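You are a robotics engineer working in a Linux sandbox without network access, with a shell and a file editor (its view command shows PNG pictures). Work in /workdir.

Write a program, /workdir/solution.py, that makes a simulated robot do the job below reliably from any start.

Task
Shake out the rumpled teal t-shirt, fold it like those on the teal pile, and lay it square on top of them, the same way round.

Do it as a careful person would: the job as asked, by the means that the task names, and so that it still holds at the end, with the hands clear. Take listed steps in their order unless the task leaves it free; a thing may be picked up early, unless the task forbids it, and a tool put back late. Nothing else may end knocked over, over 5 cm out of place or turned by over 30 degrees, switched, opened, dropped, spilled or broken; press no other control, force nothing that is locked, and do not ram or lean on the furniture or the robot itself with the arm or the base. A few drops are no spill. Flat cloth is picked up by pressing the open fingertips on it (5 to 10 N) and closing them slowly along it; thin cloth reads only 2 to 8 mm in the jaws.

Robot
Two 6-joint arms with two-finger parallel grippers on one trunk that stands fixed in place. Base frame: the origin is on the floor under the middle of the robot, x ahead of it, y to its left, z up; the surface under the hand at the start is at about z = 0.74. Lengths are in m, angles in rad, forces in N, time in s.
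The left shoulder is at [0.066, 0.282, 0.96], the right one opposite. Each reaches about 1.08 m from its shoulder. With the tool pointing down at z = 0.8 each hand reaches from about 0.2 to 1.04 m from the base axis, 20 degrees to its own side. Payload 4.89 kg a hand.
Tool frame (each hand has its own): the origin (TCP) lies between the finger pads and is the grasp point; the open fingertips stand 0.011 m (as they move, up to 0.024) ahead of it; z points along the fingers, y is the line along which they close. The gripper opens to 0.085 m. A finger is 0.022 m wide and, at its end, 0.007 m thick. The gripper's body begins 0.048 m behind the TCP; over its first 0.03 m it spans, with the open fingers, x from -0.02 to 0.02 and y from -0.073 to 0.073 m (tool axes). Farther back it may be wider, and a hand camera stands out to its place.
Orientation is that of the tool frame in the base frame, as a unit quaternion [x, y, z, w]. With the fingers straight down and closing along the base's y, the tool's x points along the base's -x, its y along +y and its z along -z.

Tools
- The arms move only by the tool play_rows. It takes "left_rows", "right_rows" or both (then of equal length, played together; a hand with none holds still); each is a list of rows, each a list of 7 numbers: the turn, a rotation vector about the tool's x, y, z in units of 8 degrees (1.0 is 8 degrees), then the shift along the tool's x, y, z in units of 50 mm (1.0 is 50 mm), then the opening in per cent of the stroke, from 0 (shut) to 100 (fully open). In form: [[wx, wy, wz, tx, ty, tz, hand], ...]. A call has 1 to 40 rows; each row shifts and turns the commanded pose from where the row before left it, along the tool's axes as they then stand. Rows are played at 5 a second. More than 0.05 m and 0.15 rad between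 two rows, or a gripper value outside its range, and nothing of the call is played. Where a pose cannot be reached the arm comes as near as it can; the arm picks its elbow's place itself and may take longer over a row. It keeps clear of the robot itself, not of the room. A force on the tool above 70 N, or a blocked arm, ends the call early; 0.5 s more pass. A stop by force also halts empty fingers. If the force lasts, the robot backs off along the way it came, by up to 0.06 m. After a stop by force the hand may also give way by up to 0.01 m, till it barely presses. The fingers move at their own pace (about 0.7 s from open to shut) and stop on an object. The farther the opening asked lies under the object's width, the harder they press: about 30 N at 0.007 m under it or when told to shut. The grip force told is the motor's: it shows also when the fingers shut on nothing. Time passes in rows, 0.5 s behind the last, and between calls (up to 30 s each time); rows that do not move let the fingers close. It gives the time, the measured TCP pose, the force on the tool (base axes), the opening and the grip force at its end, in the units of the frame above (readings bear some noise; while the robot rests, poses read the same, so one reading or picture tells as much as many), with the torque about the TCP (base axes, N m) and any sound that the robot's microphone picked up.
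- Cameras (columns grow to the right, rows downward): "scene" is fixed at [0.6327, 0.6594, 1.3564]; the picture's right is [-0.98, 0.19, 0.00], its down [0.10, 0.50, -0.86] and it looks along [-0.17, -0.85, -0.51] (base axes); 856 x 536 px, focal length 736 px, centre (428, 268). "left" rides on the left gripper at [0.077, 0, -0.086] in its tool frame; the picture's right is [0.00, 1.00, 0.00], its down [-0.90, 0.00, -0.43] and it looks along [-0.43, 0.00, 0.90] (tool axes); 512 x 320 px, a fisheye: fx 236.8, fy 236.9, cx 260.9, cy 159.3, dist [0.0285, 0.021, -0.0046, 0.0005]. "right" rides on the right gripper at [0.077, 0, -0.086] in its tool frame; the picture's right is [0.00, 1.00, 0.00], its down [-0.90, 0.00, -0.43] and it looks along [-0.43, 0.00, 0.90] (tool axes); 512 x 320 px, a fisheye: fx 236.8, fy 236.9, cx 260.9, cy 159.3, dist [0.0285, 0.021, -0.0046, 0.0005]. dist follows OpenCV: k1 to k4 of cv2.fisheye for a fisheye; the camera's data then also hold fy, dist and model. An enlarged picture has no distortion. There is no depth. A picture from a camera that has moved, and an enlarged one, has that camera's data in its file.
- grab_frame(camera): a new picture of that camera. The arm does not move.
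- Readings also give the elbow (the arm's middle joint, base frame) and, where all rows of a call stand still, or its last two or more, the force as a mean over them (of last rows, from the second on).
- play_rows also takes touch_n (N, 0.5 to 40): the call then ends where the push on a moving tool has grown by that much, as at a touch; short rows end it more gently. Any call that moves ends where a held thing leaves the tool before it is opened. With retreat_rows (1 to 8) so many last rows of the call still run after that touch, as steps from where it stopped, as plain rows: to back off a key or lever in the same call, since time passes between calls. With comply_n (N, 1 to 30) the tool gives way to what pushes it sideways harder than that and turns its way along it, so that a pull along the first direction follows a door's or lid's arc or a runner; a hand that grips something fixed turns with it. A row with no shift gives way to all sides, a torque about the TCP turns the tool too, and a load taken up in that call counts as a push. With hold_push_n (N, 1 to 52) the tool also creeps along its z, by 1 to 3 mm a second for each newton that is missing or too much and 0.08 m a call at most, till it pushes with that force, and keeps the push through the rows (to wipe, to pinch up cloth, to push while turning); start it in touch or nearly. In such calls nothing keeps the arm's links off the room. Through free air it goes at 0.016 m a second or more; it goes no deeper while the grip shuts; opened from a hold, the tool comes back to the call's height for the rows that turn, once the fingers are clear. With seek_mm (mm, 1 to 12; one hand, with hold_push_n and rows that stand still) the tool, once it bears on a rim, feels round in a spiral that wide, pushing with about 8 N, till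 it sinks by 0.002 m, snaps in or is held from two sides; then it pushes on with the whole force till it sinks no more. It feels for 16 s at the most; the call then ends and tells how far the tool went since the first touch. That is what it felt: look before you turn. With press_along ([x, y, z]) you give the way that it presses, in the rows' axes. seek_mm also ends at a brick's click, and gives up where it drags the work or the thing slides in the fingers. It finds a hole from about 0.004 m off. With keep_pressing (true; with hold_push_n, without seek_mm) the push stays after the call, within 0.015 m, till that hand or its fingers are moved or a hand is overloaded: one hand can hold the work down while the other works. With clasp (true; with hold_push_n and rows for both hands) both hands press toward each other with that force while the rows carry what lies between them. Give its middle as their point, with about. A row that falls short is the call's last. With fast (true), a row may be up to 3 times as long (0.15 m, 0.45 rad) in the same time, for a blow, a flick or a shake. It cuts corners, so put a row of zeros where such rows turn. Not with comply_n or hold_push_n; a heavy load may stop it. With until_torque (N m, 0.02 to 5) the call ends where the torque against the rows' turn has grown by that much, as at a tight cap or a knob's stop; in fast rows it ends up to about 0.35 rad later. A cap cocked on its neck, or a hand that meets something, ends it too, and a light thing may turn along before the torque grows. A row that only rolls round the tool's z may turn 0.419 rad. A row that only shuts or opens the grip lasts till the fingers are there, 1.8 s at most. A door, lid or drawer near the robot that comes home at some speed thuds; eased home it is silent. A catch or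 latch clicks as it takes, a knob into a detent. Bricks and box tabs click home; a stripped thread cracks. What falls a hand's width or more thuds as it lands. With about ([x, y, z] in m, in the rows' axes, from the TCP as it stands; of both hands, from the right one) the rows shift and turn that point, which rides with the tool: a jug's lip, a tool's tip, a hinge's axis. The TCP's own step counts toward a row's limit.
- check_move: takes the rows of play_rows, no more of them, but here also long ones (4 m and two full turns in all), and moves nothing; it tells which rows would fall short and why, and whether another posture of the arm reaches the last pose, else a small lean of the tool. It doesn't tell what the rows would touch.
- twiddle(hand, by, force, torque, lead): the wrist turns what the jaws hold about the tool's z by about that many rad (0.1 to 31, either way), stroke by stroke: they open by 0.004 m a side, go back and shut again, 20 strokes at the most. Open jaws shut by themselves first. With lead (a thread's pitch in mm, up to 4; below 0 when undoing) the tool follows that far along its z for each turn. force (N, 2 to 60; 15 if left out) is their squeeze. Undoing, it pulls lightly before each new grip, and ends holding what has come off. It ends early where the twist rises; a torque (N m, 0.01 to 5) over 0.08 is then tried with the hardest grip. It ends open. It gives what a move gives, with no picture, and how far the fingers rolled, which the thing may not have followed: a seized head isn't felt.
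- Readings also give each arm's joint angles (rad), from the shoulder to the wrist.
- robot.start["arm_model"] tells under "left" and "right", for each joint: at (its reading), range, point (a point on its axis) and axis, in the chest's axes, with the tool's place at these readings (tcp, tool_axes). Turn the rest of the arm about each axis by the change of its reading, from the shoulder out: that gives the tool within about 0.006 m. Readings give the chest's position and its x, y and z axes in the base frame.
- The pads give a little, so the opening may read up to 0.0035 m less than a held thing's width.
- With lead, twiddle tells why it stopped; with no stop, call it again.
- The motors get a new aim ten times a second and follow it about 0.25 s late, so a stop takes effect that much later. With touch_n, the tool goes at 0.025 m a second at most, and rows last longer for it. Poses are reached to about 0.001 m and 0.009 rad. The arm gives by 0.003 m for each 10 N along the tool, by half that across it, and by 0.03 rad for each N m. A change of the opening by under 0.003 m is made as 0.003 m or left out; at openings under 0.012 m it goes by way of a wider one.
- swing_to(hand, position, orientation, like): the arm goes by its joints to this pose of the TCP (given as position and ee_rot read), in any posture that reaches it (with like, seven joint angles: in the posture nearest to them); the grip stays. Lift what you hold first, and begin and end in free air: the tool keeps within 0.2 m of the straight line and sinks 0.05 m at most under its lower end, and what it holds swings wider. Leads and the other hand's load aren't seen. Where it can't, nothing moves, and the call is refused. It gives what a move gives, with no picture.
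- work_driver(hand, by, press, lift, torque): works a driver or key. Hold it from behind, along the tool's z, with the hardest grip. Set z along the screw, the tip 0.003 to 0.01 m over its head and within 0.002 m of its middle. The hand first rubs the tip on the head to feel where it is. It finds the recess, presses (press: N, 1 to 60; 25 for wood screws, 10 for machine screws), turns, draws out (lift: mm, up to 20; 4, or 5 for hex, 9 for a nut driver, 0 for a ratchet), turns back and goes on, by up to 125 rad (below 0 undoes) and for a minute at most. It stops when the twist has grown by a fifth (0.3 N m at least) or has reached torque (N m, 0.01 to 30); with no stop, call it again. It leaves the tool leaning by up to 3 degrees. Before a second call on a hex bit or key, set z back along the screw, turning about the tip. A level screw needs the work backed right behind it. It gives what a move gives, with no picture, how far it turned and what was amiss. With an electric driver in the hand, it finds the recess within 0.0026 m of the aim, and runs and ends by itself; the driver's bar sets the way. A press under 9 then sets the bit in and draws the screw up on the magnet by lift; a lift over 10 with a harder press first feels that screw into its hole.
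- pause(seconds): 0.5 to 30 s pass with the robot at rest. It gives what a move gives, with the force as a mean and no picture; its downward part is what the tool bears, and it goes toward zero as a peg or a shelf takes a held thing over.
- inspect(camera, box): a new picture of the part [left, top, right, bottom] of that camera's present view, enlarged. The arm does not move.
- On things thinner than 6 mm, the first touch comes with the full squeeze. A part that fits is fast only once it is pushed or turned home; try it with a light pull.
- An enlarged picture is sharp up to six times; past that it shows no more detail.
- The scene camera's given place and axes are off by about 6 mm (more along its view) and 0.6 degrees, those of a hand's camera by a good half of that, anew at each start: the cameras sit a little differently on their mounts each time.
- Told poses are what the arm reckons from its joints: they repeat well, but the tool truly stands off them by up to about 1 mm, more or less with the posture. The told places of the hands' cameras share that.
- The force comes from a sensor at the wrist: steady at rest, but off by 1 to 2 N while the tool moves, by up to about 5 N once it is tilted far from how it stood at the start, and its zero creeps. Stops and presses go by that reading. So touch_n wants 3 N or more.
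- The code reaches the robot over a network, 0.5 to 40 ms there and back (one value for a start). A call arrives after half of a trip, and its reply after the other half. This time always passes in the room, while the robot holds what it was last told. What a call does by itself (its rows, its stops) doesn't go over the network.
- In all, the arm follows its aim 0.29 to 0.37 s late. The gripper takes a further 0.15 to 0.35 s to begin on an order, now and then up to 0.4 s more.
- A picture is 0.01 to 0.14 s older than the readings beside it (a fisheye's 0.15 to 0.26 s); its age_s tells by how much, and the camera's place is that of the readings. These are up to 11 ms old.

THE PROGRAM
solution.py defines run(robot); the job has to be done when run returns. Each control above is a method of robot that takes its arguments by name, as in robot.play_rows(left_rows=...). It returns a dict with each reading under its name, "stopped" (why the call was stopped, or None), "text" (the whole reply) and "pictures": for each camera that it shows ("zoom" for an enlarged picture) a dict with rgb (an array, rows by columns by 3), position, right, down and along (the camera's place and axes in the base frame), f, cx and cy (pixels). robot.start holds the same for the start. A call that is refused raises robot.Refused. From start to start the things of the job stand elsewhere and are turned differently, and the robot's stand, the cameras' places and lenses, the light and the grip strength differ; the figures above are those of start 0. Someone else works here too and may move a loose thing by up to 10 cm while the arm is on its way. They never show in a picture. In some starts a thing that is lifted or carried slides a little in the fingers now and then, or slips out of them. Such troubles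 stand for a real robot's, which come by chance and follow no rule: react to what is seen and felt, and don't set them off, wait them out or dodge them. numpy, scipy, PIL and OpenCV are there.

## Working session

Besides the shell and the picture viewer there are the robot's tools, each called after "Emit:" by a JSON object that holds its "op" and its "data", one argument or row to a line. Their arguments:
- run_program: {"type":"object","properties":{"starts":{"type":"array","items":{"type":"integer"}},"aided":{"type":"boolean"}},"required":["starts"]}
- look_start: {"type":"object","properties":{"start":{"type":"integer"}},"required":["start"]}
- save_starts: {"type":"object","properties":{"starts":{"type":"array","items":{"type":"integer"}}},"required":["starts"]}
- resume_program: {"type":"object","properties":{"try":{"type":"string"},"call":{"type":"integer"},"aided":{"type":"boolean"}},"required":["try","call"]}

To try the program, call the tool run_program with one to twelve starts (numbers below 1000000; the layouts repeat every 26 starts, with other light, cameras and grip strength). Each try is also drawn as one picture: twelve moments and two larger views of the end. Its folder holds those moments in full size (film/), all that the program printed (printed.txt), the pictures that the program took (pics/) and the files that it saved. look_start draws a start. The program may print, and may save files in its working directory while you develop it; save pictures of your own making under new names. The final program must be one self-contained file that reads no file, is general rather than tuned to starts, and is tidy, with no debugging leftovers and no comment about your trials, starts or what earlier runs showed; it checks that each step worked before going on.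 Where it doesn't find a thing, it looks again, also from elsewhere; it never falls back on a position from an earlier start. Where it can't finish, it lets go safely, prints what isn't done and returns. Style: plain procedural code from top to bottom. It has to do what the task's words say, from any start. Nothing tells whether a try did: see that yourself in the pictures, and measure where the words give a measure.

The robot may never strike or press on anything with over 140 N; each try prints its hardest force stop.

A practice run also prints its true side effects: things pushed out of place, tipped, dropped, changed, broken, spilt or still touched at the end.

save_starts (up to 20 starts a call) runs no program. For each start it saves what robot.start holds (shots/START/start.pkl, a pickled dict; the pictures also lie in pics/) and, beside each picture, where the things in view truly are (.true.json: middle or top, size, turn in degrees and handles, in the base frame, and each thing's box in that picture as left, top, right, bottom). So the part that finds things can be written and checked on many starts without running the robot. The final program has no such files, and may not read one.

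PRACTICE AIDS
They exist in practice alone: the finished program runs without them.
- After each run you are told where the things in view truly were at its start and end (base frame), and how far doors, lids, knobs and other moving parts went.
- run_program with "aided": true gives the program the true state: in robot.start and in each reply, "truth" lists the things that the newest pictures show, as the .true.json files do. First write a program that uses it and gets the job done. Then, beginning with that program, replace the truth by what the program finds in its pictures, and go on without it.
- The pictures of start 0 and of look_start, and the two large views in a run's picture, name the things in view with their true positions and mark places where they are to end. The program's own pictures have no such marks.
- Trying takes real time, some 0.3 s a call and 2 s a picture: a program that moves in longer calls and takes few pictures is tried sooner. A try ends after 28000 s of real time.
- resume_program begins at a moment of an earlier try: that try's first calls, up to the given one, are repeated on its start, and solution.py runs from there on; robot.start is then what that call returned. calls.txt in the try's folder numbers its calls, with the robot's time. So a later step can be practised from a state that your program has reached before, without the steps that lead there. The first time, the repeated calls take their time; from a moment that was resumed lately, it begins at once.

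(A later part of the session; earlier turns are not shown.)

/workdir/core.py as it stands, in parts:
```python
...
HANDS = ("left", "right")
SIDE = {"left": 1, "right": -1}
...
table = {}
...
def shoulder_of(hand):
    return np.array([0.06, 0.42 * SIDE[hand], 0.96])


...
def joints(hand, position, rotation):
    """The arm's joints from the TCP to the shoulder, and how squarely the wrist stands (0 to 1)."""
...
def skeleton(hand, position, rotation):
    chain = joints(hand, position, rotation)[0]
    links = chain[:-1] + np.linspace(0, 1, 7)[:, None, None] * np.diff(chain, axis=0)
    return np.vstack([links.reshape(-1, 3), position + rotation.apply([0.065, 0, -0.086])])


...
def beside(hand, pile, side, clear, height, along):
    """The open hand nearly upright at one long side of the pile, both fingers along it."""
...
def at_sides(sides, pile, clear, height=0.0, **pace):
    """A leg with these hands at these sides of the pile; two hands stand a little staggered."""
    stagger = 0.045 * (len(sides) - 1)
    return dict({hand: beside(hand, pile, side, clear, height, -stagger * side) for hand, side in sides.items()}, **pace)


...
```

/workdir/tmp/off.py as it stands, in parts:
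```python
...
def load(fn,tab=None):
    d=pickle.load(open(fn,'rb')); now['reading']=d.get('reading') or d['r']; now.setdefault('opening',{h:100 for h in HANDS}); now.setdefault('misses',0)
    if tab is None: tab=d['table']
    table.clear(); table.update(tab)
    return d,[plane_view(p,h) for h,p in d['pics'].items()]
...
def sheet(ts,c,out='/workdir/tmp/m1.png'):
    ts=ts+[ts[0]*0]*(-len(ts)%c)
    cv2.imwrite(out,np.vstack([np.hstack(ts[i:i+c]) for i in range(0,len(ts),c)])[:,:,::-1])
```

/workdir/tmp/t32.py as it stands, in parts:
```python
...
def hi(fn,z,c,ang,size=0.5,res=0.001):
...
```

```bash
cd /workdir; cat > tmp/t33.py <<'E'
src=open('/workdir/tmp/t32.py').read().split("if __name__")[0]; exec(src)
ts=[]
for fn,c,a in (('022_start35/018',(0.562,0.265),3.21),('023_start60/095',(0.62,0.23),3.17),('023_start63/110',(0.677,0.175),3.163),('023_start69/095',(0.729,0.142),3.189)):
    fn='runs/'+fn+'_look.pkl'; ts+=hi(fn,0.752,c,a)[:1]; print(pickle.load(open(fn,'rb'))['T'])
for fn,c,a in (('022_start35/003',(0.567,0.0),0.02),('023_start60/080',(0.62,-0.2),0.0),('023_start63/095',(0.68,-0.15),0.0),('023_start69/080',(0.72,-0.2),0.0)):
    fn='runs/'+fn+'_look.pkl'; ts+=hi(fn,0.748,c,a)[1:]; print(pickle.load(open(fn,'rb'))['T'])
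sheet(ts,4)
E
ls runs/023_start63/*.pkl | tr '\n' ' '; python3 tmp/t33.py; for r in 60 63 69; do grep -A14 "== fold_collar_over" runs/023_start$r/log.txt | cut -c1-200; done
```

```text
runs/023_start63/003_look.pkl runs/023_start63/005_look.pkl runs/023_start63/008_look.pkl runs/023_start63/015_look.pkl runs/023_start63/027_look.pkl runs/023_start63/034_look.pkl runs/023_start63/046_look.pkl runs/023_start63/054_look.pkl runs/023_start63/066_look.pkl runs/023_start63/078_look.pkl runs/023_start63/087_look.pkl runs/023_start63/095_look.pkl runs/023_start63/101_look.pkl runs/023_start63/107_look.pkl runs/023_start63/110_look.pkl runs/023_start63/112_look.pkl runs/023_start63/115_look.pkl runs/023_start63/123_look.pkl runs/023_start63/145_look.pkl runs/023_start63/148_look.pkl runs/023_start63/156_look.pkl runs/023_start63/164_look.pkl runs/023_start63/173_look.pkl runs/023_start63/180_look.pkl runs/023_start63/189_look.pkl {'name': 'teal t-shirt', 'centre': [0.559, 0.252, 0.752], 'corners': [[0.429, 0.423, 0.757], [0.437, 0.089, 0.772], [0.707, 0.098, 0.755], [0.692, 0.444, 0.76]], 'top_z': 0.79, 'own_corners': [[0.52, 0.355, 0.749], [0.619, 0.368, 0.745], [0.497, 0.336, 0.758], [0.563, 0.289, 0.747]], 'lies_open': 0.29, 'neck': [0.552, 0.45, 0.742]}
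{'name': 'teal t-shirt', 'centre': [0.618, 0.211, 0.752], 'corners': [[0.49, 0.38, 0.753], [0.49, 0.054, 0.758], [0.764, 0.054, 0.754], [0.751, 0.408, 0.75]], 'top_z': 0.796, 'own_corners': [[0.548, 0.312, 0.749], [0.68, 0.308, 0.746], [0.559, 0.307, 0.759], [0.656, 0.259, 0.745]], 'lies_open': 0.3, 'neck': [0.604, 0.405, 0.742]}
{'name': 'teal t-shirt', 'centre': [0.671, 0.165, 0.752], 'corners': [[0.536, 0.323, 0.766], [0.532, 0.013, 0.759], [0.822, 0.024, 0.763], [0.809, 0.356, 0.761]], 'top_z': 0.791, 'own_corners': [[0.59, 0.289, 0.751], [0.721, 0.294, 0.755], [0.603, 0.239, 0.753], [0.658, 0.17, 0.745]], 'lies_open': 0.31, 'neck': [0.68, 0.357, 0.742]}
{'name': 'teal t-shirt', 'centre': [0.721, 0.121, 0.752], 'corners': [[0.591, 0.285, 0.755], [0.606, -0.049, 0.762], [0.873, -0.028, 0.744], [0.85, 0.324, 0.752]], 'top_z': 0.789, 'own_corners': [[0.636, 0.236, 0.749], [0.769, 0.231, 0.746], [0.66, 0.199, 0.767], [0.648, 0.086, 0.759]], 'lies_open': 0.3, 'neck': [0.713, 0.316, 0.742]}
{'name': 'teal t-shirt', 'centre': [0.558, 0.141, 0.747], 'corners': [[0.426, 0.501, 0.749], [0.443, -0.146, 0.757], [0.696, -0.148, 0.752], [0.691, 0.506, 0.742]], 'top_z': 0.78, 'own_corners': [[0.517, 0.491, 0.75], [0.617, 0.501, 0.746], [0.492, -0.045, 0.747], [0.62, -0.03, 0.766]], 'lies_open': 0.52, 'neck': [0.565, -0.162, 0.742]}
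{'name': 'teal t-shirt', 'centre': [0.614, 0.001, 0.747], 'corners': [[0.479, 0.365, 0.747], [0.49, -0.29, 0.743], [0.761, -0.28, 0.747], [0.755, 0.359, 0.753]], 'top_z': 0.779, 'own_corners': [[0.544, 0.354, 0.75], [0.675, 0.348, 0.747], [0.552, -0.191, 0.752], [0.685, -0.16, 0.756]], 'lies_open': 0.53, 'neck': [0.608, -0.299, 0.742]}
{'name': 'teal t-shirt', 'centre': [0.663, 0.022, 0.747], 'corners': [[0.526, 0.388, 0.747], [0.53, -0.255, 0.749], [0.799, -0.271, 0.753], [0.819, 0.381, 0.742]], 'top_z': 0.774, 'own_corners': [[0.586, 0.383, 0.751], [0.721, 0.381, 0.759], [0.585, -0.151, 0.753], [0.687, -0.151, 0.765]], 'lies_open': 0.55, 'neck': [0.67, -0.274, 0.742]}
{'name': 'teal t-shirt', 'centre': [0.702, -0.008, 0.747], 'corners': [[0.573, 0.36, 0.742], [0.578, -0.297, 0.747], [0.836, -0.306, 0.75], [0.852, 0.352, 0.748]], 'top_z': 0.771, 'own_corners': [[0.629, 0.353, 0.751], [0.762, 0.342, 0.747], [0.632, -0.192, 0.75], [0.629, -0.215, 0.755]], 'lies_open': 0.54, 'neck': [0.705, -0.309, 0.742]}
== fold_collar_over 81 []
   pinch {'left': ([0.507, -0.288], 91), 'right': ([0.737, -0.286], 91)}
 82 pinch<fold_collar_over[6] t=147.5 R1427 | l [0.504, -0.281, 0.833] F[0.0, 0.0, 0.3] w0.0492 | r [0.739, -0.277, 0.832] F[0.1, -0.2, 0.2] w0.0492
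 83 pinch<fold_collar_over[10] t=151.2 R1467 | l [0.506, -0.262, 0.769] F[0.4, -1.7, 6.9] w0.006 | r [0.74, -0.258, 0.768] F[-0.2, -2.5, 7.2] w0.0044
   yaws [0, 1]
 84 fold_collar_over<next_step[17] t=156.5 R1553 | l [0.5, 0.15, 0.912] F[0.6, -0.3, -0.1] w0.0048 | r [0.734, 0.149, 0.91] F[-1.0, -0.7, -0.2] w0.0044
      T 86 [[0.547, 0.308, 0.75], [0.679, 0.302, 0.747], [0.55, 0.147, 0.822], [0.648, 0.135, 0.751]] [0.603, 0.139, 0.898] 0.29
   end_of 0.6263779578945545
   sides_at (array([-0.13376243]), array([0.1412747]))
 87 fold_collar_over<next_step[11] t=160.8 R1638 | l [0.502, 0.367, 0.784] F[1.6, 2.6, 2.7] w0.0048 | r [0.731, 0.341, 0.783] F[-0.3, -1.9, 0.4] w0.0044
 89 release<fold_collar_over[7] t=163.2 R1674 | l [0.501, 0.407, 0.864] F[0.4, 2.6, 2.0] w0.0252 | r [0.73, 0.38, 0.863] F[0.4, -1.5, 0.2] w0.0252
-> folded
 90 look<next_step[6] t=165.7 R1676 | l [0.601, 0.257, 1.32] F[-0.1, 0.2, -0.3] w0.0853 | r [0.6, -0.182, 1.321] F[-0.6, -0.2, 0.3] w0.0853
      T 92 [[0.548, 0.312, 0.749], [0.68, 0.308, 0.746], [0.559, 0.307, 0.759], [0.656, 0.259, 0.745]] [0.604, 0.405, 0.742] 0.3
   fit folded [ 0.685 -0.536  1.576] 0.88
== fold_collar_over 88 []
   pinch {'left': ([0.545, -0.266], 89), 'right': ([0.78, -0.283], 89)}
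 89 pinch<fold_collar_over[6] t=167.2 R1485 | l [0.545, -0.258, 0.833] F[0.3, 0.7, 0.5] w0.0491 | r [0.784, -0.275, 0.832] F[-0.3, -0.6, 0.3] w0.0491
 90 pinch<fold_collar_over[10] t=171.4 R1544 | l [0.547, -0.238, 0.768] F[0.0, -1.5, 6.1] w0.0016 | r [0.785, -0.256, 0.768] F[-1.5, -0.7, 6.5] w0.002
 92 release<pinch[7] t=174.9 R1582 | l [0.546, -0.267, 0.845] F[0.0, 0.2, 0.1] w0.0257 | r [0.784, -0.286, 0.845] F[-0.1, -0.8, -0.1] w0.0257
!! next_step a pinch caught no cloth [('fold_collar_over', 891), ('pinch', 591)]
 93 look<next_step[6] t=177.8 R1586 | l [0.6, 0.295, 1.319] F[-0.4, 0.3, -0.2] w0.085 | r [0.599, -0.147, 1.32] F[-0.1, -0.3, -0.1] w0.085
      T 95 [[0.586, 0.383, 0.751], [0.721, 0.381, 0.759], [0.585, -0.151, 0.753], [0.687, -0.151, 0.765]] [0.67, -0.274, 0.742] 0.55
   fit folded [ 0.742 -0.493  1.57 ] 0.88
   print_area 0.0
   fit 10 [ 0.67  -0.297 -0.004] all 0.81 neck 0.75 | sh 0.51 sl 0.50 seam 0.50 hem 0.91 | sh 0.92 sl 0.50 seam 0.50 hem 0.80
   sides_at (array([-0.13876198, -0.14162063, -0.13947932, -0.14233797, -0.14519662,
       -0.14555529, -0.14591396]), array([0.13875494, 0.14089625, 0.14053758, 0.14017891, 0.14232023,
       0.14446154, 0.15160282]))
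   centred (array([ 0.66896531, -0.2971036 , -0.00610899]), array([0.27751692, 0.28251688, 0.2800169 , 0.28251688, 0.28751685,
--
== fold_collar_over 96 []
   pinch {'left': ([0.554, -0.263], 90), 'right': ([0.785, -0.28], 90)}
 97 pinch<fold_collar_over[6] t=180.6 R1594 | l [0.554, -0.254, 0.83] F[0.4, 0.1, -0.9] w0.0491 | r [0.788, -0.274, 0.831] F[-0.8, 0.0, 0.1] w0.0491
 98 pinch<fold_collar_over[10] t=184.1 R1632 | l [0.556, -0.236, 0.768] F[1.2, -1.6, 6.0] w0.0035 | r [0.79, -0.254, 0.768] F[-0.8, -1.6, 6.8] w0.0047
   yaws [0, 0]
 99 fold_collar_over<next_step[17] t=188.6 R1691 | l [0.556, 0.109, 0.911] F[0.5, 0.3, -0.1] w0.0027 | r [0.788, 0.086, 0.911] F[-0.7, -0.2, -0.2] w0.0035
      T 101 [[0.586, 0.284, 0.75], [0.722, 0.281, 0.759], [0.587, 0.066, 0.792], [0.654, 0.02, 0.745]] [0.677, 0.114, 0.891] 0.32
   end_of 0.5837293171491362
   sides_at (array([-0.1460549]), array([0.15147014]))
102 fold_collar_over<next_step[12] t=192.0 R1835 | l [0.558, 0.331, 0.785] F[1.5, -0.8, -0.3] w0.0027 | r [0.784, 0.316, 0.78] F[-2.3, -0.9, 1.1] w0.0039
104 release<fold_collar_over[7] t=194.6 R1922 | l [0.558, 0.371, 0.866] F[0.3, -0.9, -0.6] w0.0261 | r [0.784, 0.355, 0.859] F[-2.0, 0.2, 0.4] w0.0254
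-> folded
105 look<next_step[5] t=196.7 R1926 | l [0.601, 0.293, 1.32] F[0.3, 0.5, -0.7] w0.085 | r [0.598, -0.146, 1.321] F[-0.4, 0.1, 0.7] w0.085
      T 107 [[0.59, 0.289, 0.751], [0.721, 0.294, 0.755], [0.603, 0.239, 0.753], [0.658, 0.17, 0.745]] [0.68, 0.357, 0.742] 0.31
   fit folded [ 0.741 -0.496  1.577] 0.88
== fold_collar_over 81 []
   pinch {'left': ([0.599, -0.305], 90), 'right': ([0.819, -0.31], 90)}
 82 pinch<fold_collar_over[6] t=152.2 R1310 | l [0.597, -0.297, 0.832] F[-0.2, 0.3, -0.5] w0.0493 | r [0.82, -0.301, 0.831] F[-0.4, 0.8, 0.3] w0.0493
 83 pinch<fold_collar_over[10] t=155.6 R1345 | l [0.596, -0.278, 0.769] F[-0.7, -1.4, 5.9] w0.0035 | r [0.821, -0.283, 0.769] F[-0.4, -1.2, 6.1] w0.004
   yaws [0, 0]
 84 fold_collar_over<next_step[18] t=160.2 R1412 | l [0.596, 0.066, 0.911] F[-0.1, -0.3, -0.1] w0.0015 | r [0.823, 0.058, 0.911] F[-0.3, 1.0, 0.4] w0.004
      T 86 [[0.638, 0.228, 0.751], [0.772, 0.217, 0.747], [0.636, 0.026, 0.809], [0.635, -0.055, 0.758]] [0.713, 0.036, 0.885] 0.3
   end_of 0.5559398806951124
   sides_at (array([-0.12733989]), array([0.15516234]))
 87 fold_collar_over<next_step[11] t=163.3 R1463 | l [0.61, 0.278, 0.785] F[-0.6, -0.8, 0.9] w0.0015 | r [0.831, 0.251, 0.783] F[1.9, -0.1, 2.7] w0.004
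 89 release<fold_collar_over[7] t=166.6 R1497 | l [0.61, 0.318, 0.866] F[-0.7, 0.0, 0.6] w0.0255 | r [0.832, 0.291, 0.861] F[2.3, 0.8, 1.7] w0.026
-> folded
 90 look<next_step[5] t=169.4 R1500 | l [0.599, 0.256, 1.319] F[0.2, 0.2, 0.4] w0.0853 | r [0.597, -0.184, 1.318] F[-0.3, 0.9, 0.4] w0.0853
      T 92 [[0.636, 0.236, 0.749], [0.769, 0.231, 0.746], [0.66, 0.199, 0.767], [0.648, 0.086, 0.759]] [0.713, 0.316, 0.742] 0.3
   fit folded [ 0.786 -0.541  1.571] 0.88
```

View /workdir/tmp/m1.png

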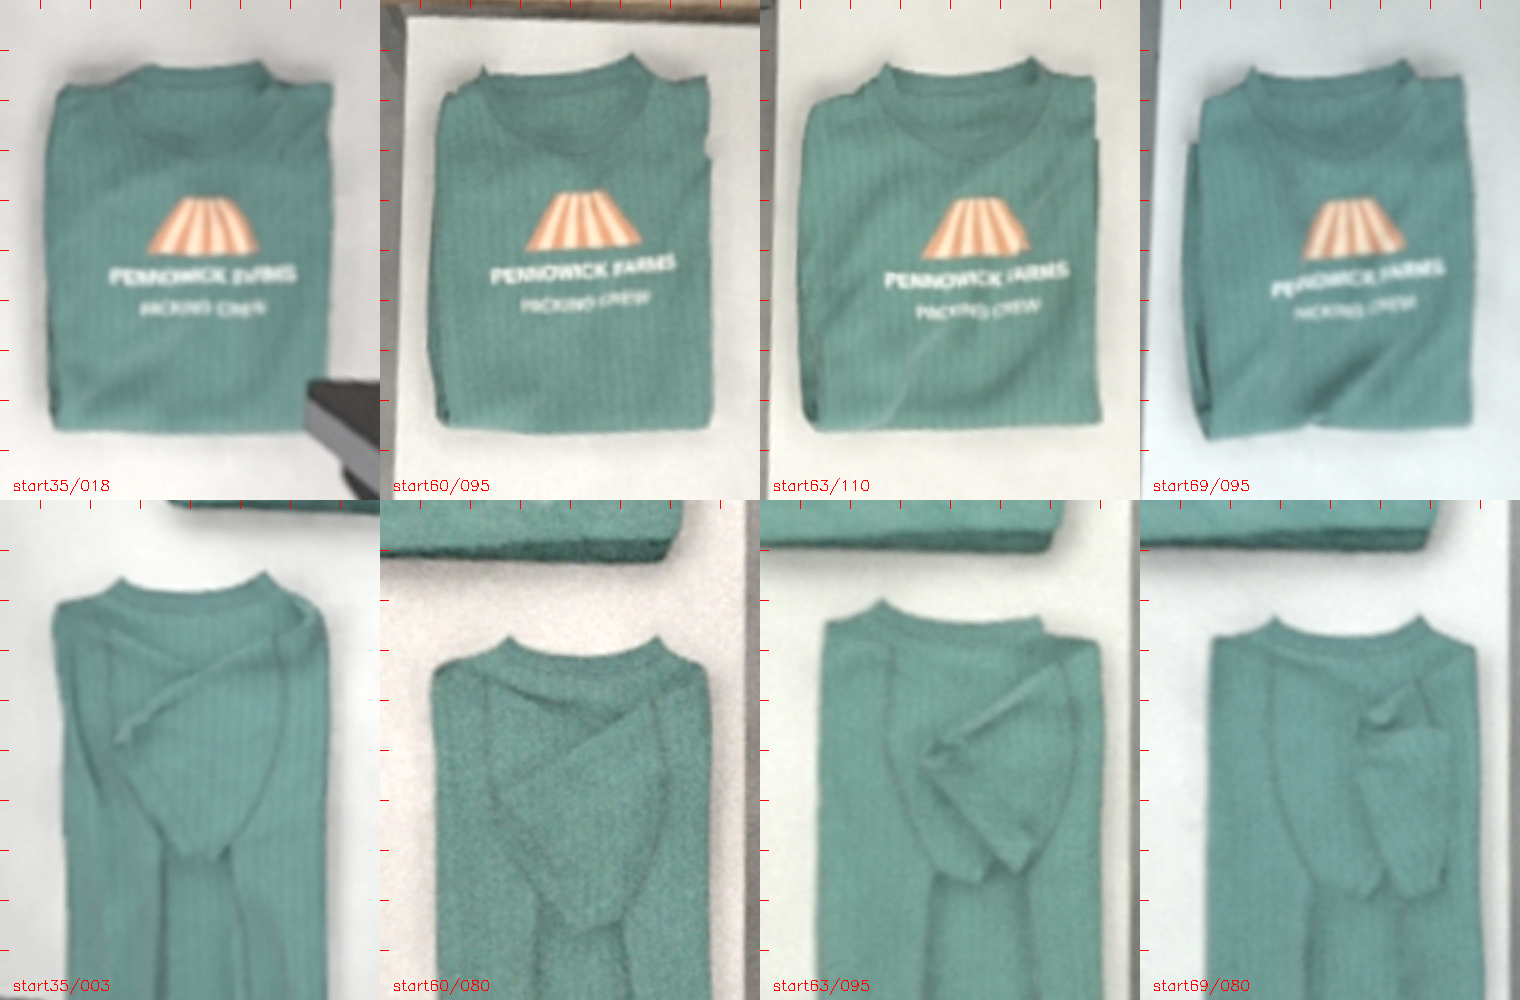

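```bash
cd /workdir; cat > tmp/t34.py <<'E'
exec(open('/workdir/tmp/off.py').read())
table.update(near=0.54,far=1.24)
def gap(leg):
    a,b=[skeleton(h,*leg[h][:2]) for h in HANDS]; D=np.sqrt(((a[:,None]-b)**2).sum(-1)); i,j=np.unravel_index(D.argmin(),D.shape)
    return round(D.min(),3),(i%6,j%6),np.round(a[i],2),np.round(b[j],2)
def tl(r): return round(np.degrees(np.arccos(-r.apply([0,0,1])[2])))
for name,p in (('69',(0.745,-0.247,3.23)),('69goal',(0.748,-0.263,3.189)),('63',(0.686,-0.226,3.163)),('60',(0.63,-0.172,3.17)),('35',(0.59,-0.136,3.21))):
    for c in (0.03,0):
        leg=at_sides(SIDE,np.array(p),c); print(name,c,gap(leg),[tl(leg[h][1]) for h in HANDS],[round(np.linalg.norm(joints(h,*leg[h][:2])[0][3]-shoulder_of(h)),3) for h in HANDS])
p=np.array((0.745,-0.247,3.19))
for shift in (0,0.04,0.08,0.1):
  for st in (0.045,0.03):
    leg={h:beside(h,p,s,0.03,0,-st*s-shift) for h,s in SIDE.items()}; print(shift,st,gap(leg),[tl(leg[h][1]) for h in HANDS],[round(np.linalg.norm(joints(h,*leg[h][:2])[0][3]-shoulder_of(h)),3) for h in HANDS])
for ang in np.arange(1.6,3.3,0.2):
    p=np.array((0.76,-0.27,ang)); leg=at_sides(SIDE,p,0); print(round(ang,1),gap(leg),[tl(leg[h][1]) for h in HANDS],[round(np.linalg.norm(joints(h,*leg[h][:2])[0][3]-shoulder_of(h)),3) for h in HANDS])
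E
python3 tmp/t34.py; grep -A28 "== turn_pile 109" runs/023_start69/log.txt | cut -c1-200
```

```text
69 0.03 (np.float64(0.107), (np.int64(1), np.int64(5)), array([ 0.53, -0.22,  1.  ]), array([ 0.47, -0.28,  1.06])) [6, 6] [np.float64(0.685), np.float64(0.802)]
69 0 (np.float64(0.172), (np.int64(1), np.int64(5)), array([ 0.54, -0.2 ,  0.99]), array([ 0.45, -0.28,  1.12])) [6, 6] [np.float64(0.701), np.float64(0.772)]
69goal 0.03 (np.float64(0.113), (np.int64(1), np.int64(5)), array([ 0.54, -0.23,  1.  ]), array([ 0.47, -0.29,  1.07])) [6, 6] [np.float64(0.693), np.float64(0.8)]
69goal 0 (np.float64(0.176), (np.int64(1), np.int64(5)), array([ 0.54, -0.2 ,  0.99]), array([ 0.46, -0.29,  1.12])) [6, 6] [np.float64(0.711), np.float64(0.77)]
63 0.03 (np.float64(0.187), (np.int64(1), np.int64(5)), array([ 0.47, -0.19,  1.  ]), array([ 0.44, -0.28,  1.15])) [6, 6] [np.float64(0.622), np.float64(0.743)]
63 0 (np.float64(0.227), (np.int64(1), np.int64(5)), array([ 0.5 , -0.18,  1.  ]), array([ 0.42, -0.28,  1.18])) [6, 6] [np.float64(0.64), np.float64(0.713)]
60 0.03 (np.float64(0.217), (np.int64(1), np.int64(5)), array([ 0.42, -0.13,  1.  ]), array([ 0.34, -0.26,  1.16])) [6, 6] [np.float64(0.546), np.float64(0.7)]
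60 0 (np.float64(0.25), (np.int64(1), np.int64(5)), array([ 0.45, -0.13,  1.  ]), array([ 0.33, -0.26,  1.17])) [6, 6] [np.float64(0.563), np.float64(0.67)]
35 0.03 (np.float64(0.228), (np.int64(1), np.int64(5)), array([ 0.38, -0.11,  1.  ]), array([ 0.26, -0.25,  1.13])) [6, 6] [np.float64(0.5), np.float64(0.676)]
35 0 (np.float64(0.259), (np.int64(1), np.int64(5)), array([ 0.41, -0.1 ,  1.  ]), array([ 0.31, -0.24,  1.19])) [6, 6] [np.float64(0.515), np.float64(0.646)]
0 0.045 (np.float64(0.119), (np.int64(1), np.int64(5)), array([ 0.53, -0.21,  1.  ]), array([ 0.47, -0.28,  1.07])) [6, 6] [np.float64(0.679), np.float64(0.8)]
0 0.03 (np.float64(0.105), (np.int64(1), np.int64(5)), array([ 0.53, -0.23,  1.  ]), array([ 0.47, -0.28,  1.06])) [6, 6] [np.float64(0.691), np.float64(0.802)]
0.04 0.045 (np.float64(0.127), (np.int64(1), np.int64(5)), array([ 0.53, -0.17,  1.  ]), array([ 0.47, -0.27,  1.05])) [6, 6] [np.float64(0.645), np.float64(0.805)]
0.04 0.03 (np.float64(0.109), (np.int64(1), np.int64(5)), array([ 0.53, -0.19,  1.  ]), array([ 0.47, -0.26,  1.05])) [6, 6] [np.float64(0.658), np.float64(0.807)]
0.08 0.045 (np.float64(0.136), (np.int64(1), np.int64(5)), array([ 0.53, -0.13,  1.  ]), array([ 0.46, -0.25,  1.03])) [6, 6] [np.float64(0.613), np.float64(0.812)]
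0.08 0.03 (np.float64(0.115), (np.int64(1), np.int64(5)), array([ 0.53, -0.15,  1.  ]), array([ 0.46, -0.24,  1.01])) [6, 6] [np.float64(0.625), np.float64(0.815)]
0.1 0.045 (np.float64(0.141), (np.int64(1), np.int64(5)), array([ 0.53, -0.11,  1.  ]), array([ 0.46, -0.24,  1.01])) [6, 6] [np.float64(0.597), np.float64(0.816)]
0.1 0.03 (np.float64(0.124), (np.int64(1), np.int64(5)), array([ 0.53, -0.13,  1.  ]), array([ 0.46, -0.23,  0.98])) [6, 6] [np.float64(0.609), np.float64(0.819)]
1.6 (np.float64(0.278), (np.int64(0), np.int64(0)), array([ 0.8 , -0.11,  0.83]), array([ 0.72, -0.37,  0.85])) [6, 6] [np.float64(0.788), np.float64(0.549)]
1.8 (np.float64(0.278), (np.int64(0), np.int64(0)), array([ 0.77, -0.1 ,  0.83]), array([ 0.74, -0.38,  0.85])) [6, 6] [np.float64(0.755), np.float64(0.587)]
2.0 (np.float64(0.278), (np.int64(0), np.int64(0)), array([ 0.73, -0.1 ,  0.83]), array([ 0.76, -0.38,  0.85])) [6, 6] [np.float64(0.727), np.float64(0.624)]
2.2 (np.float64(0.278), (np.int64(0), np.int64(0)), array([ 0.7 , -0.11,  0.83]), array([ 0.78, -0.38,  0.85])) [6, 6] [np.float64(0.705), np.float64(0.66)]
2.4 (np.float64(0.278), (np.int64(0), np.int64(0)), array([ 0.67, -0.13,  0.83]), array([ 0.8 , -0.37,  0.85])) [6, 6] [np.float64(0.692), np.float64(0.693)]
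2.6 (np.float64(0.278), (np.int64(0), np.int64(0)), array([ 0.64, -0.15,  0.83]), array([ 0.82, -0.36,  0.85])) [6, 6] [np.float64(0.687), np.float64(0.723)]
2.8 (np.float64(0.268), (np.int64(1), np.int64(5)), array([ 0.59, -0.16,  0.99]), array([ 0.45, -0.33,  1.15])) [6, 6] [np.float64(0.691), np.float64(0.748)]
3.0 (np.float64(0.212), (np.int64(1), np.int64(5)), array([ 0.58, -0.19,  0.99]), array([ 0.46, -0.31,  1.12])) [6, 6] [np.float64(0.704), np.float64(0.768)]
3.2 (np.float64(0.163), (np.int64(1), np.int64(5)), array([ 0.55, -0.21,  0.99]), array([ 0.46, -0.29,  1.1 ])) [6, 6] [np.float64(0.725), np.float64(0.782)]
== turn_pile 109 []
110 come_down_beside<turn_pile[5] t=187.8 R1542 | l [0.817, -0.14, 0.844] F[-1.0, -0.2, 1.6] w0.0853 | r [0.74, -0.514, 0.841] F[-0.2, 0.5, 1.6] w0.0853
111 come_down_beside<turn_pile[1] t=189.4 R1544 | l [0.818, -0.14, 0.804] F[-0.4, 0.0, -0.4] w0.0853 | r [0.742, -0.515, 0.804] F[0.1, 0.8, 0.3] w0.0853
112 come_down_beside<turn_pile[10] t=192.0 R1547 | l [0.818, -0.142, 0.756] F[-0.7, 0.2, 0.7] w0.0853 | r [0.741, -0.516, 0.755] F[0.1, 1.1, 0.1] w0.0853
113 turn_pile<move_pile[4] t=193.4 R1548 | l [0.818, -0.165, 0.756] F[-0.5, -0.6, 0.4] w0.0853 | r [0.74, -0.489, 0.755] F[-0.3, 0.5, -0.1] w0.0853
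114 clamp_pile<turn_pile[1] t=194.2 R1549 | l [0.819, -0.168, 0.757] F[-0.6, 1.4, 0.2] w0.0853 | r [0.74, -0.486, 0.755] F[0.1, 0.4, 0.1] w0.0853
115 clamp_pile<turn_pile[1] t=195.6 R1553 | l [0.819, -0.17, 0.756] F[-0.9, 0.1, 0.4] w0.0853 | r [0.74, -0.486, 0.754] F[0.2, 0.6, 0.4] w0.0853
116 clamp_pile<turn_pile[1] t=196.4 R1556 | l [0.818, -0.172, 0.758] F[-0.7, 2.2, 0.0] w0.0853 | r [0.74, -0.483, 0.755] F[0.3, -1.9, 0.0] w0.0853
117 clamp_pile<turn_pile[1] t=197.2 R1559 | l [0.819, -0.172, 0.756] F[-0.6, 5.0, 0.3] w0.0853 | r [0.74, -0.483, 0.755] F[-0.3, -3.7, 0.3] w0.0853
118 clamp_pile<turn_pile[1] t=198.0 R1561 | l [0.819, -0.172, 0.756] F[-1.2, 9.1, 1.2] w0.0853 | r [0.739, -0.483, 0.755] F[0.4, -9.9, -0.3] w0.0853
   clamp_pile -0.005
119 turn_pile<move_pile[7] t=200.0 R1567 | l [0.725, -0.156, 0.754] F[-9.4, 17.6, 3.4] w0.0848 | r [0.814, -0.459, 0.756] F[10.7, -17.9, -0.7] w0.0853
120 clamp_pile<turn_pile[1] t=200.8 R1569 | l [0.726, -0.155, 0.755] F[-13.5, 21.6, 4.3] w0.0853 | r [0.812, -0.46, 0.756] F[13.7, -21.6, -0.6] w0.0853
   clamp_pile -0.005
121 turn_pile<move_pile[6] t=202.7 R1574 | l [0.649, -0.184, 0.754] F[-2.5, 2.1, 0.5] w0.0855 | r [0.865, -0.384, 0.753] F[2.4, -0.9, -1.0] w0.0853
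122 clamp_pile<turn_pile[1] t=203.5 R1577 | l [0.647, -0.176, 0.755] F[-1.2, 0.5, 0.0] w0.0853 | r [0.87, -0.393, 0.754] F[0.8, -0.3, -0.3] w0.0853
123 clamp_pile<turn_pile[1] t=204.3 R1579 | l [0.648, -0.176, 0.754] F[-2.9, 2.2, 0.8] w0.0853 | r [0.87, -0.394, 0.755] F[2.8, -1.3, -0.4] w0.0853
124 clamp_pile<turn_pile[1] t=205.3 R1582 | l [0.648, -0.176, 0.755] F[-5.1, 2.7, 2.5] w0.0853 | r [0.87, -0.394, 0.755] F[6.0, -1.9, 0.2] w0.0853
   clamp_pile -0.008
125 turn_pile<move_pile[6] t=207.1 R1586 | l [0.601, -0.226, 0.754] F[-2.9, -0.1, -0.7] w0.0853 | r [0.897, -0.3, 0.754] F[2.8, 0.6, -0.5] w0.0853
126 turn_pile<move_pile[4] t=208.3 R1592 | l [0.575, -0.226, 0.759] F[-0.1, 0.4, -0.2] w0.0853 | r [0.927, -0.299, 0.797] F[-0.7, 0.5, -0.5] w0.0853
      > left hand out of reach, approached as far as the arm can: row 3 (row 3: the arm would meet the other arm; short by 0.039 m and 0.0 rad)
!! move_pile a hand fell short of its place [('move_pile', 1089), ('turn_pile', 1073), ('move', 249)]
127 let_go<repeat[2] t=209.4 R1593 | l [0.575, -0.226, 0.759] F[0.0, 0.8, 0.2] w0.0853 | r [0.927, -0.299, 0.797] F[-0.5, 0.3, -0.1] w0.0853
128 let_go<repeat[4] t=210.8 R1595 | l [0.575, -0.226, 0.759] F[-0.2, 0.8, 0.4] w0.0853 | r [0.927, -0.299, 0.797] F[-0.2, 0.5, -0.1] w0.0853
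129 let_go<repeat[3] t=211.6 R1596 | l [0.575, -0.226, 0.779] F[0.3, 0.3, 0.2] w0.0853 | r [0.927, -0.3, 0.832] F[-0.7, 0.0, -0.5] w0.0853
      > left hand out of reach, approached as far as the arm can: row 1 (row 1: the arm would meet the other arm; short by 0.015 m and 0.0 rad)
130 view_pile<look_at_pile[5] t=214.1 R1600 | l [0.602, 0.236, 1.319] F[0.1, -0.1, 0.4] w0.0853 | r [0.603, -0.267, 1.321] F[-0.4, 0.5, 0.0] w0.0853
      T 131 [[0.636, 0.236, 0.749], [0.769, 0.231, 0.746], [0.66, 0.199, 0.767], [0.648, 0.086, 0.759]] [0.713, 0.316, 0.742] 0.3
```

```bash
cd /workdir && cat mk.sh && wc -l new/*.py && cat new/a_base.py
```

```text
cd /workdir/new; cat a_base.py b_see.py c_cloth.py d_pile.py > ../core.py; cat ../core.py dev.py $1 > ../solution.py; cd ..; python3 -c "import solution"; wc -l core.py
  251 new/a_base.py
  283 new/b_see.py
  451 new/c_cloth.py
  202 new/d_pile.py
   82 new/dev.py
   16 new/r35.py
    8 new/x_close.py
 1293 total
"""Shake out a rumpled t-shirt, fold it like those on the pile and lay it square on top of them.

The shirt is hung by its corners, its shoulders and its sides until it lies flat. Its sides are
folded in and its collar half is folded over. Only one hand reaches the pile where it stands, so
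the pile is slid up to the folded shirt, both hands draw the shirt onto it, and it is slid back.

A frame is (x, y, angle) on the table; its u runs across a shirt and its v from collar to hem.
"""
from contextlib import suppress

import cv2
import numpy as np
from scipy.ndimage import gaussian_filter1d
from scipy.spatial import cKDTree
from scipy.spatial.transform import Rotation

HANDS = ("left", "right")
SIDE = {"left": 1, "right": -1}
OTHER = {"left": "right", "right": "left"}
STROKE = 0.085
SHUT_TIP = 0.024

TOP = 0.74
PILE_TOP = TOP + 0.039
TABLE_DEPTH = 0.70

LENGTH = 0.675
HALF_BODY = 0.228
HALF_FOLDED = 0.137
FOLDED_LENGTH = 0.35
LEEWAY = 0.018
NECK = [(0.02, 0.02), (0.05, 0.012), (0.075, 0)]
OPEN_SIDE = [(0.212, 0.062), (0.365, 0.161), (0.282, 0.286), (HALF_BODY, 0.26), (HALF_BODY, LENGTH)]
FOLDED_SIDE = [(HALF_FOLDED, 0.031), (HALF_FOLDED, LENGTH)]

CELL = 0.0025
MAP_ORIGIN = np.array([0.0, -1.1])
MAP_X, MAP_Y = np.meshgrid(np.arange(0.0, 1.3, CELL), np.arange(-1.1, 0.95, CELL), indexing="ij")

now = {}
table = {}


# ---------------------------------------------------------------- plane geometry

def unit(v):
    return np.asarray(v, float) / (np.linalg.norm(v) + 1e-12)


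def at(xy, z):
    return np.array([xy[0], xy[1], z])


def angle_of(v):
    return np.degrees(np.arctan2(v[1], v[0]))


def wrapped(degrees):
    return (degrees + 180) % 360 - 180


def axes(frame):
    """The frame's u and v directions, as rows."""
    c, s = np.cos(frame[2]), np.sin(frame[2])
    return np.array([[c, s], [-s, c]])


def place(frame, uv):
    return np.asarray(uv, float) @ axes(frame) + frame[:2]


def local(frame, xy):
    return (np.asarray(xy, float) - frame[:2]) @ axes(frame).T


# ---------------------------------------------------------------- the arms

def pose(hand):
    reading = now["reading"]
    return np.array(reading[hand + "_position"]), Rotation.from_quat(reading[hand + "_ee_rot"])


def fingertips(hand):
    position, rotation = pose(hand)
    return position + rotation.apply([0, 0, SHUT_TIP])


def finger_lead(width):
    """How far the fingertips stand ahead of the TCP at this opening."""
    return SHUT_TIP - 0.057 + np.sqrt(0.057 ** 2 - (width / 2 - 0.006) ** 2)


def holds(hand, least=0.0013):
    return now["opening"][hand] == 0 and now["reading"][hand + "_width"] > least


def check_grips():
    if not all(holds(hand) for hand in HANDS):
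        raise RuntimeError("the cloth slipped")


def aim(azimuth=0, tilt=0, yaw=0):
    """The tool pointing down, turned by yaw about the vertical and then tilted toward the azimuth."""
    a = np.radians(azimuth)
    lean = Rotation.from_rotvec(np.radians(tilt) * np.array([np.sin(a), -np.cos(a), 0]))
    return lean * Rotation.from_euler("z", yaw, degrees=True) * Rotation.from_quat([0, 1, 0, 0])


def yaw_of(hand):
    rotation = pose(hand)[1]
    z = rotation.apply([0, 0, 1])
    upright = Rotation.from_rotvec(unit(np.cross(z, [0, 0, -1])) * np.arccos(np.clip(-z[2], -1, 1)))
    return wrapped(angle_of((upright * rotation).apply([0, 1, 0])) - 90)


def shoulder_of(hand):
    return np.array([0.06, 0.42 * SIDE[hand], 0.96])


def bearing(hand, xy):
    return angle_of(np.asarray(xy)[:2] - shoulder_of(hand)[:2])


def joints(hand, position, rotation):
    """The arm's joints from the TCP to the shoulder, and how squarely the wrist stands (0 to 1)."""
    shoulder, z = shoulder_of(hand), rotation.apply([0, 0, 1])
    wrist = position - 0.242 * z
    out = wrist - shoulder
    swing = np.arctan2(out[1], out[0]) + SIDE[hand] * np.arcsin(min(1, 0.134 / np.hypot(out[0], out[1])))
    normal = np.array([-np.sin(swing), np.cos(swing), 0])
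    link, offset = np.cross(z, normal), 0.134 * SIDE[hand] * normal
    inner = wrist - 0.1 * unit(link)
    line = inner + offset - shoulder
    span = np.linalg.norm(line)
    along = np.clip((span ** 2 + 0.425 ** 2 - 0.392 ** 2) / (2 * span), 0, 0.425)
    elbow = shoulder + (along * line + np.sqrt(0.425 ** 2 - along ** 2) * np.cross(line, normal)) / span
    chain = [position, wrist, inner, inner + offset, elbow, elbow - offset, shoulder - offset]
    return np.array(chain), np.linalg.norm(link)


def fits(hand, position, rotation, stretch=0.80):
    """Whether the arm reaches this pose with the hand clear of the table, the wall and the trunk."""
    chain, squareness = joints(hand, position, rotation)
    shoulder = shoulder_of(hand)
    body = position + rotation.apply([[0, 0, -0.06], [0, 0, -0.3], [0.04, 0, -0.086]])
    rim = position + rotation.apply([[0.11, 0.025, -0.065], [0.11, -0.025, -0.065], [0, 0.07, -0.05],
                                     [0, -0.07, -0.05], [-0.08, 0, -0.13]])
    return (0.24 < np.linalg.norm(chain[3] - shoulder) < stretch and squareness > 0.35
            and np.linalg.norm(chain[1, :2] - shoulder[:2]) > 0.19
            and rotation.apply([1, 0, 0]) @ unit(chain[1] - chain[2]) < 0.87
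            and body[:, 0].max() < table["far"] - 0.135
            and rim[:, 2].min() > TOP + 0.008 and rim[np.argmin(rim[:, 2]), 0] > 0.15)


def skeleton(hand, position, rotation):
    chain = joints(hand, position, rotation)[0]
    links = chain[:-1] + np.linspace(0, 1, 7)[:, None, None] * np.diff(chain, axis=0)
    return np.vstack([links.reshape(-1, 3), position + rotation.apply([0.065, 0, -0.086])])


def arm_gap(a, b):
    return float(np.sqrt(((a[:, None] - b) ** 2).sum(-1).min()))


def cheapest(tries, pose_for):
    """The first few of the (cost, aim's arguments) for which pose_for gives a position."""
    found = []
    for cost, angles in sorted(tries):
        rotation = aim(*angles)
        position = pose_for(rotation)
        if position is not None:
            found.append((cost, position, rotation))
        if len(found) == 24:
            break
    return found


def choose(options):
    """Of each hand's (cost, position, rotation), the cheapest that leave room between the arms."""
    if not all(options.values()):
        raise RuntimeError("a place is out of reach")
    if len(options) == 1:
        return {hand: found[0][1:] for hand, found in options.items()}
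    left, right = ([(cost, (p, r), skeleton(hand, p, r)) for cost, p, r in options[hand]] for hand in HANDS)
    a, b = min(((a, b) for a in left for b in right),
               key=lambda pair: pair[0][0] + pair[1][0] + 2000 * max(0, 0.17 - arm_gap(pair[0][2], pair[1][2])))
    if arm_gap(a[2], b[2]) < 0.13:
        raise RuntimeError("the arms are in each other's way")
    return {"left": a[1], "right": b[1]}


def carry_options(hand, tip, yaw, azimuth, tilt, spare=0):
    """Poses with the shut fingertips at this point and room to shift on by `spare`, by how far they
    point from the way asked."""
    def pose_for(rotation):
        position = tip - rotation.apply([0, 0, SHUT_TIP])
        return position if fits(hand, position, rotation) and fits(hand, position + spare, rotation, 0.815) else None

    wish = np.radians(tilt)
    tries = [(0, (azimuth, tilt, yaw)), (abs(tilt), (0, 0, yaw))]
    for swerve in range(-180, 180, 15):
        for lean in np.radians(range(10, 101, 10)):
            nearness = np.cos(lean) * np.cos(wish) + np.sin(lean) * np.sin(wish) * np.cos(np.radians(swerve))
            tries.append((np.degrees(np.arccos(min(1, nearness))), (azimuth + swerve, np.degrees(lean), yaw)))
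    return cheapest(tries, pose_for)


def carry(tips, yaws, azimuth, tilt, spare=0, **pace):
    """A leg that takes the shut fingertips to these points, tilted toward the azimuth where the arms allow."""
    poses = choose({hand: carry_options(hand, tip, yaws[hand], azimuth, tilt, spare) for hand, tip in tips.items()})
    return dict({hand: (*poses[hand], 0) for hand in tips}, **pace)


def shifted(shifts, opening=None, **pace):
    """A leg that shifts the hands from where they stand now."""
    return dict({hand: (pose(hand)[0] + shift, None, opening) for hand, shift in shifts.items()}, **pace)


def move(*legs, **options):
    """Play the legs. Each gives hands their (position, rotation, opening), with None for a part that
    stays, and may ask for a least number of "rows" or a longest "step"."""
    poses = {hand: pose(hand) for hand in HANDS if any(hand in leg for leg in legs)}
    rows = {hand: [] for hand in poses}
    pace = 2.9 if options.get("fast") else 0.97
    for leg in legs:
        count, changes = leg.get("rows", 1), {}
        for hand, (position, rotation) in poses.items():
            goal, heading, opening = leg.get(hand, (None, None, None))
            shift = np.zeros(3) if goal is None else goal - position
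            spin = np.zeros(3) if heading is None else (rotation.inv() * heading).as_rotvec()
            now["opening"][hand] = now["opening"][hand] if opening is None else opening
            count = max(count, np.linalg.norm(shift) / leg.get("step", 0.05 * pace), np.linalg.norm(spin) / (0.15 * pace))
            changes[hand] = shift, spin
        count = int(np.ceil(count))
        for hand, (shift, spin) in changes.items():
            position, rotation = poses[hand]
            for i in range(count):
                step = (rotation * Rotation.from_rotvec(spin * i / count)).inv().apply(shift / count)
                rows[hand].append([float(a) for a in (*np.degrees(spin / count) / 8, *step / 0.05, now["opening"][hand])])
            poses[hand] = position + shift, rotation * Rotation.from_rotvec(spin)
    for first in range(0, max(map(len, rows.values())), 40):
        part = {hand + "_rows": played[first:first + 40] for hand, played in rows.items()}
        now["reading"] = now["robot"].play_rows(**part, **options)
        if now["reading"]["stopped"] and "touch_n" in options:
            return
        if now["reading"]["stopped"]:
            raise RuntimeError(now["reading"]["stopped"])
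    if any(np.linalg.norm(pose(hand)[0] - goal) > 0.06 for hand, (goal, _) in poses.items()):
        raise RuntimeError("a hand fell short of its place")
```

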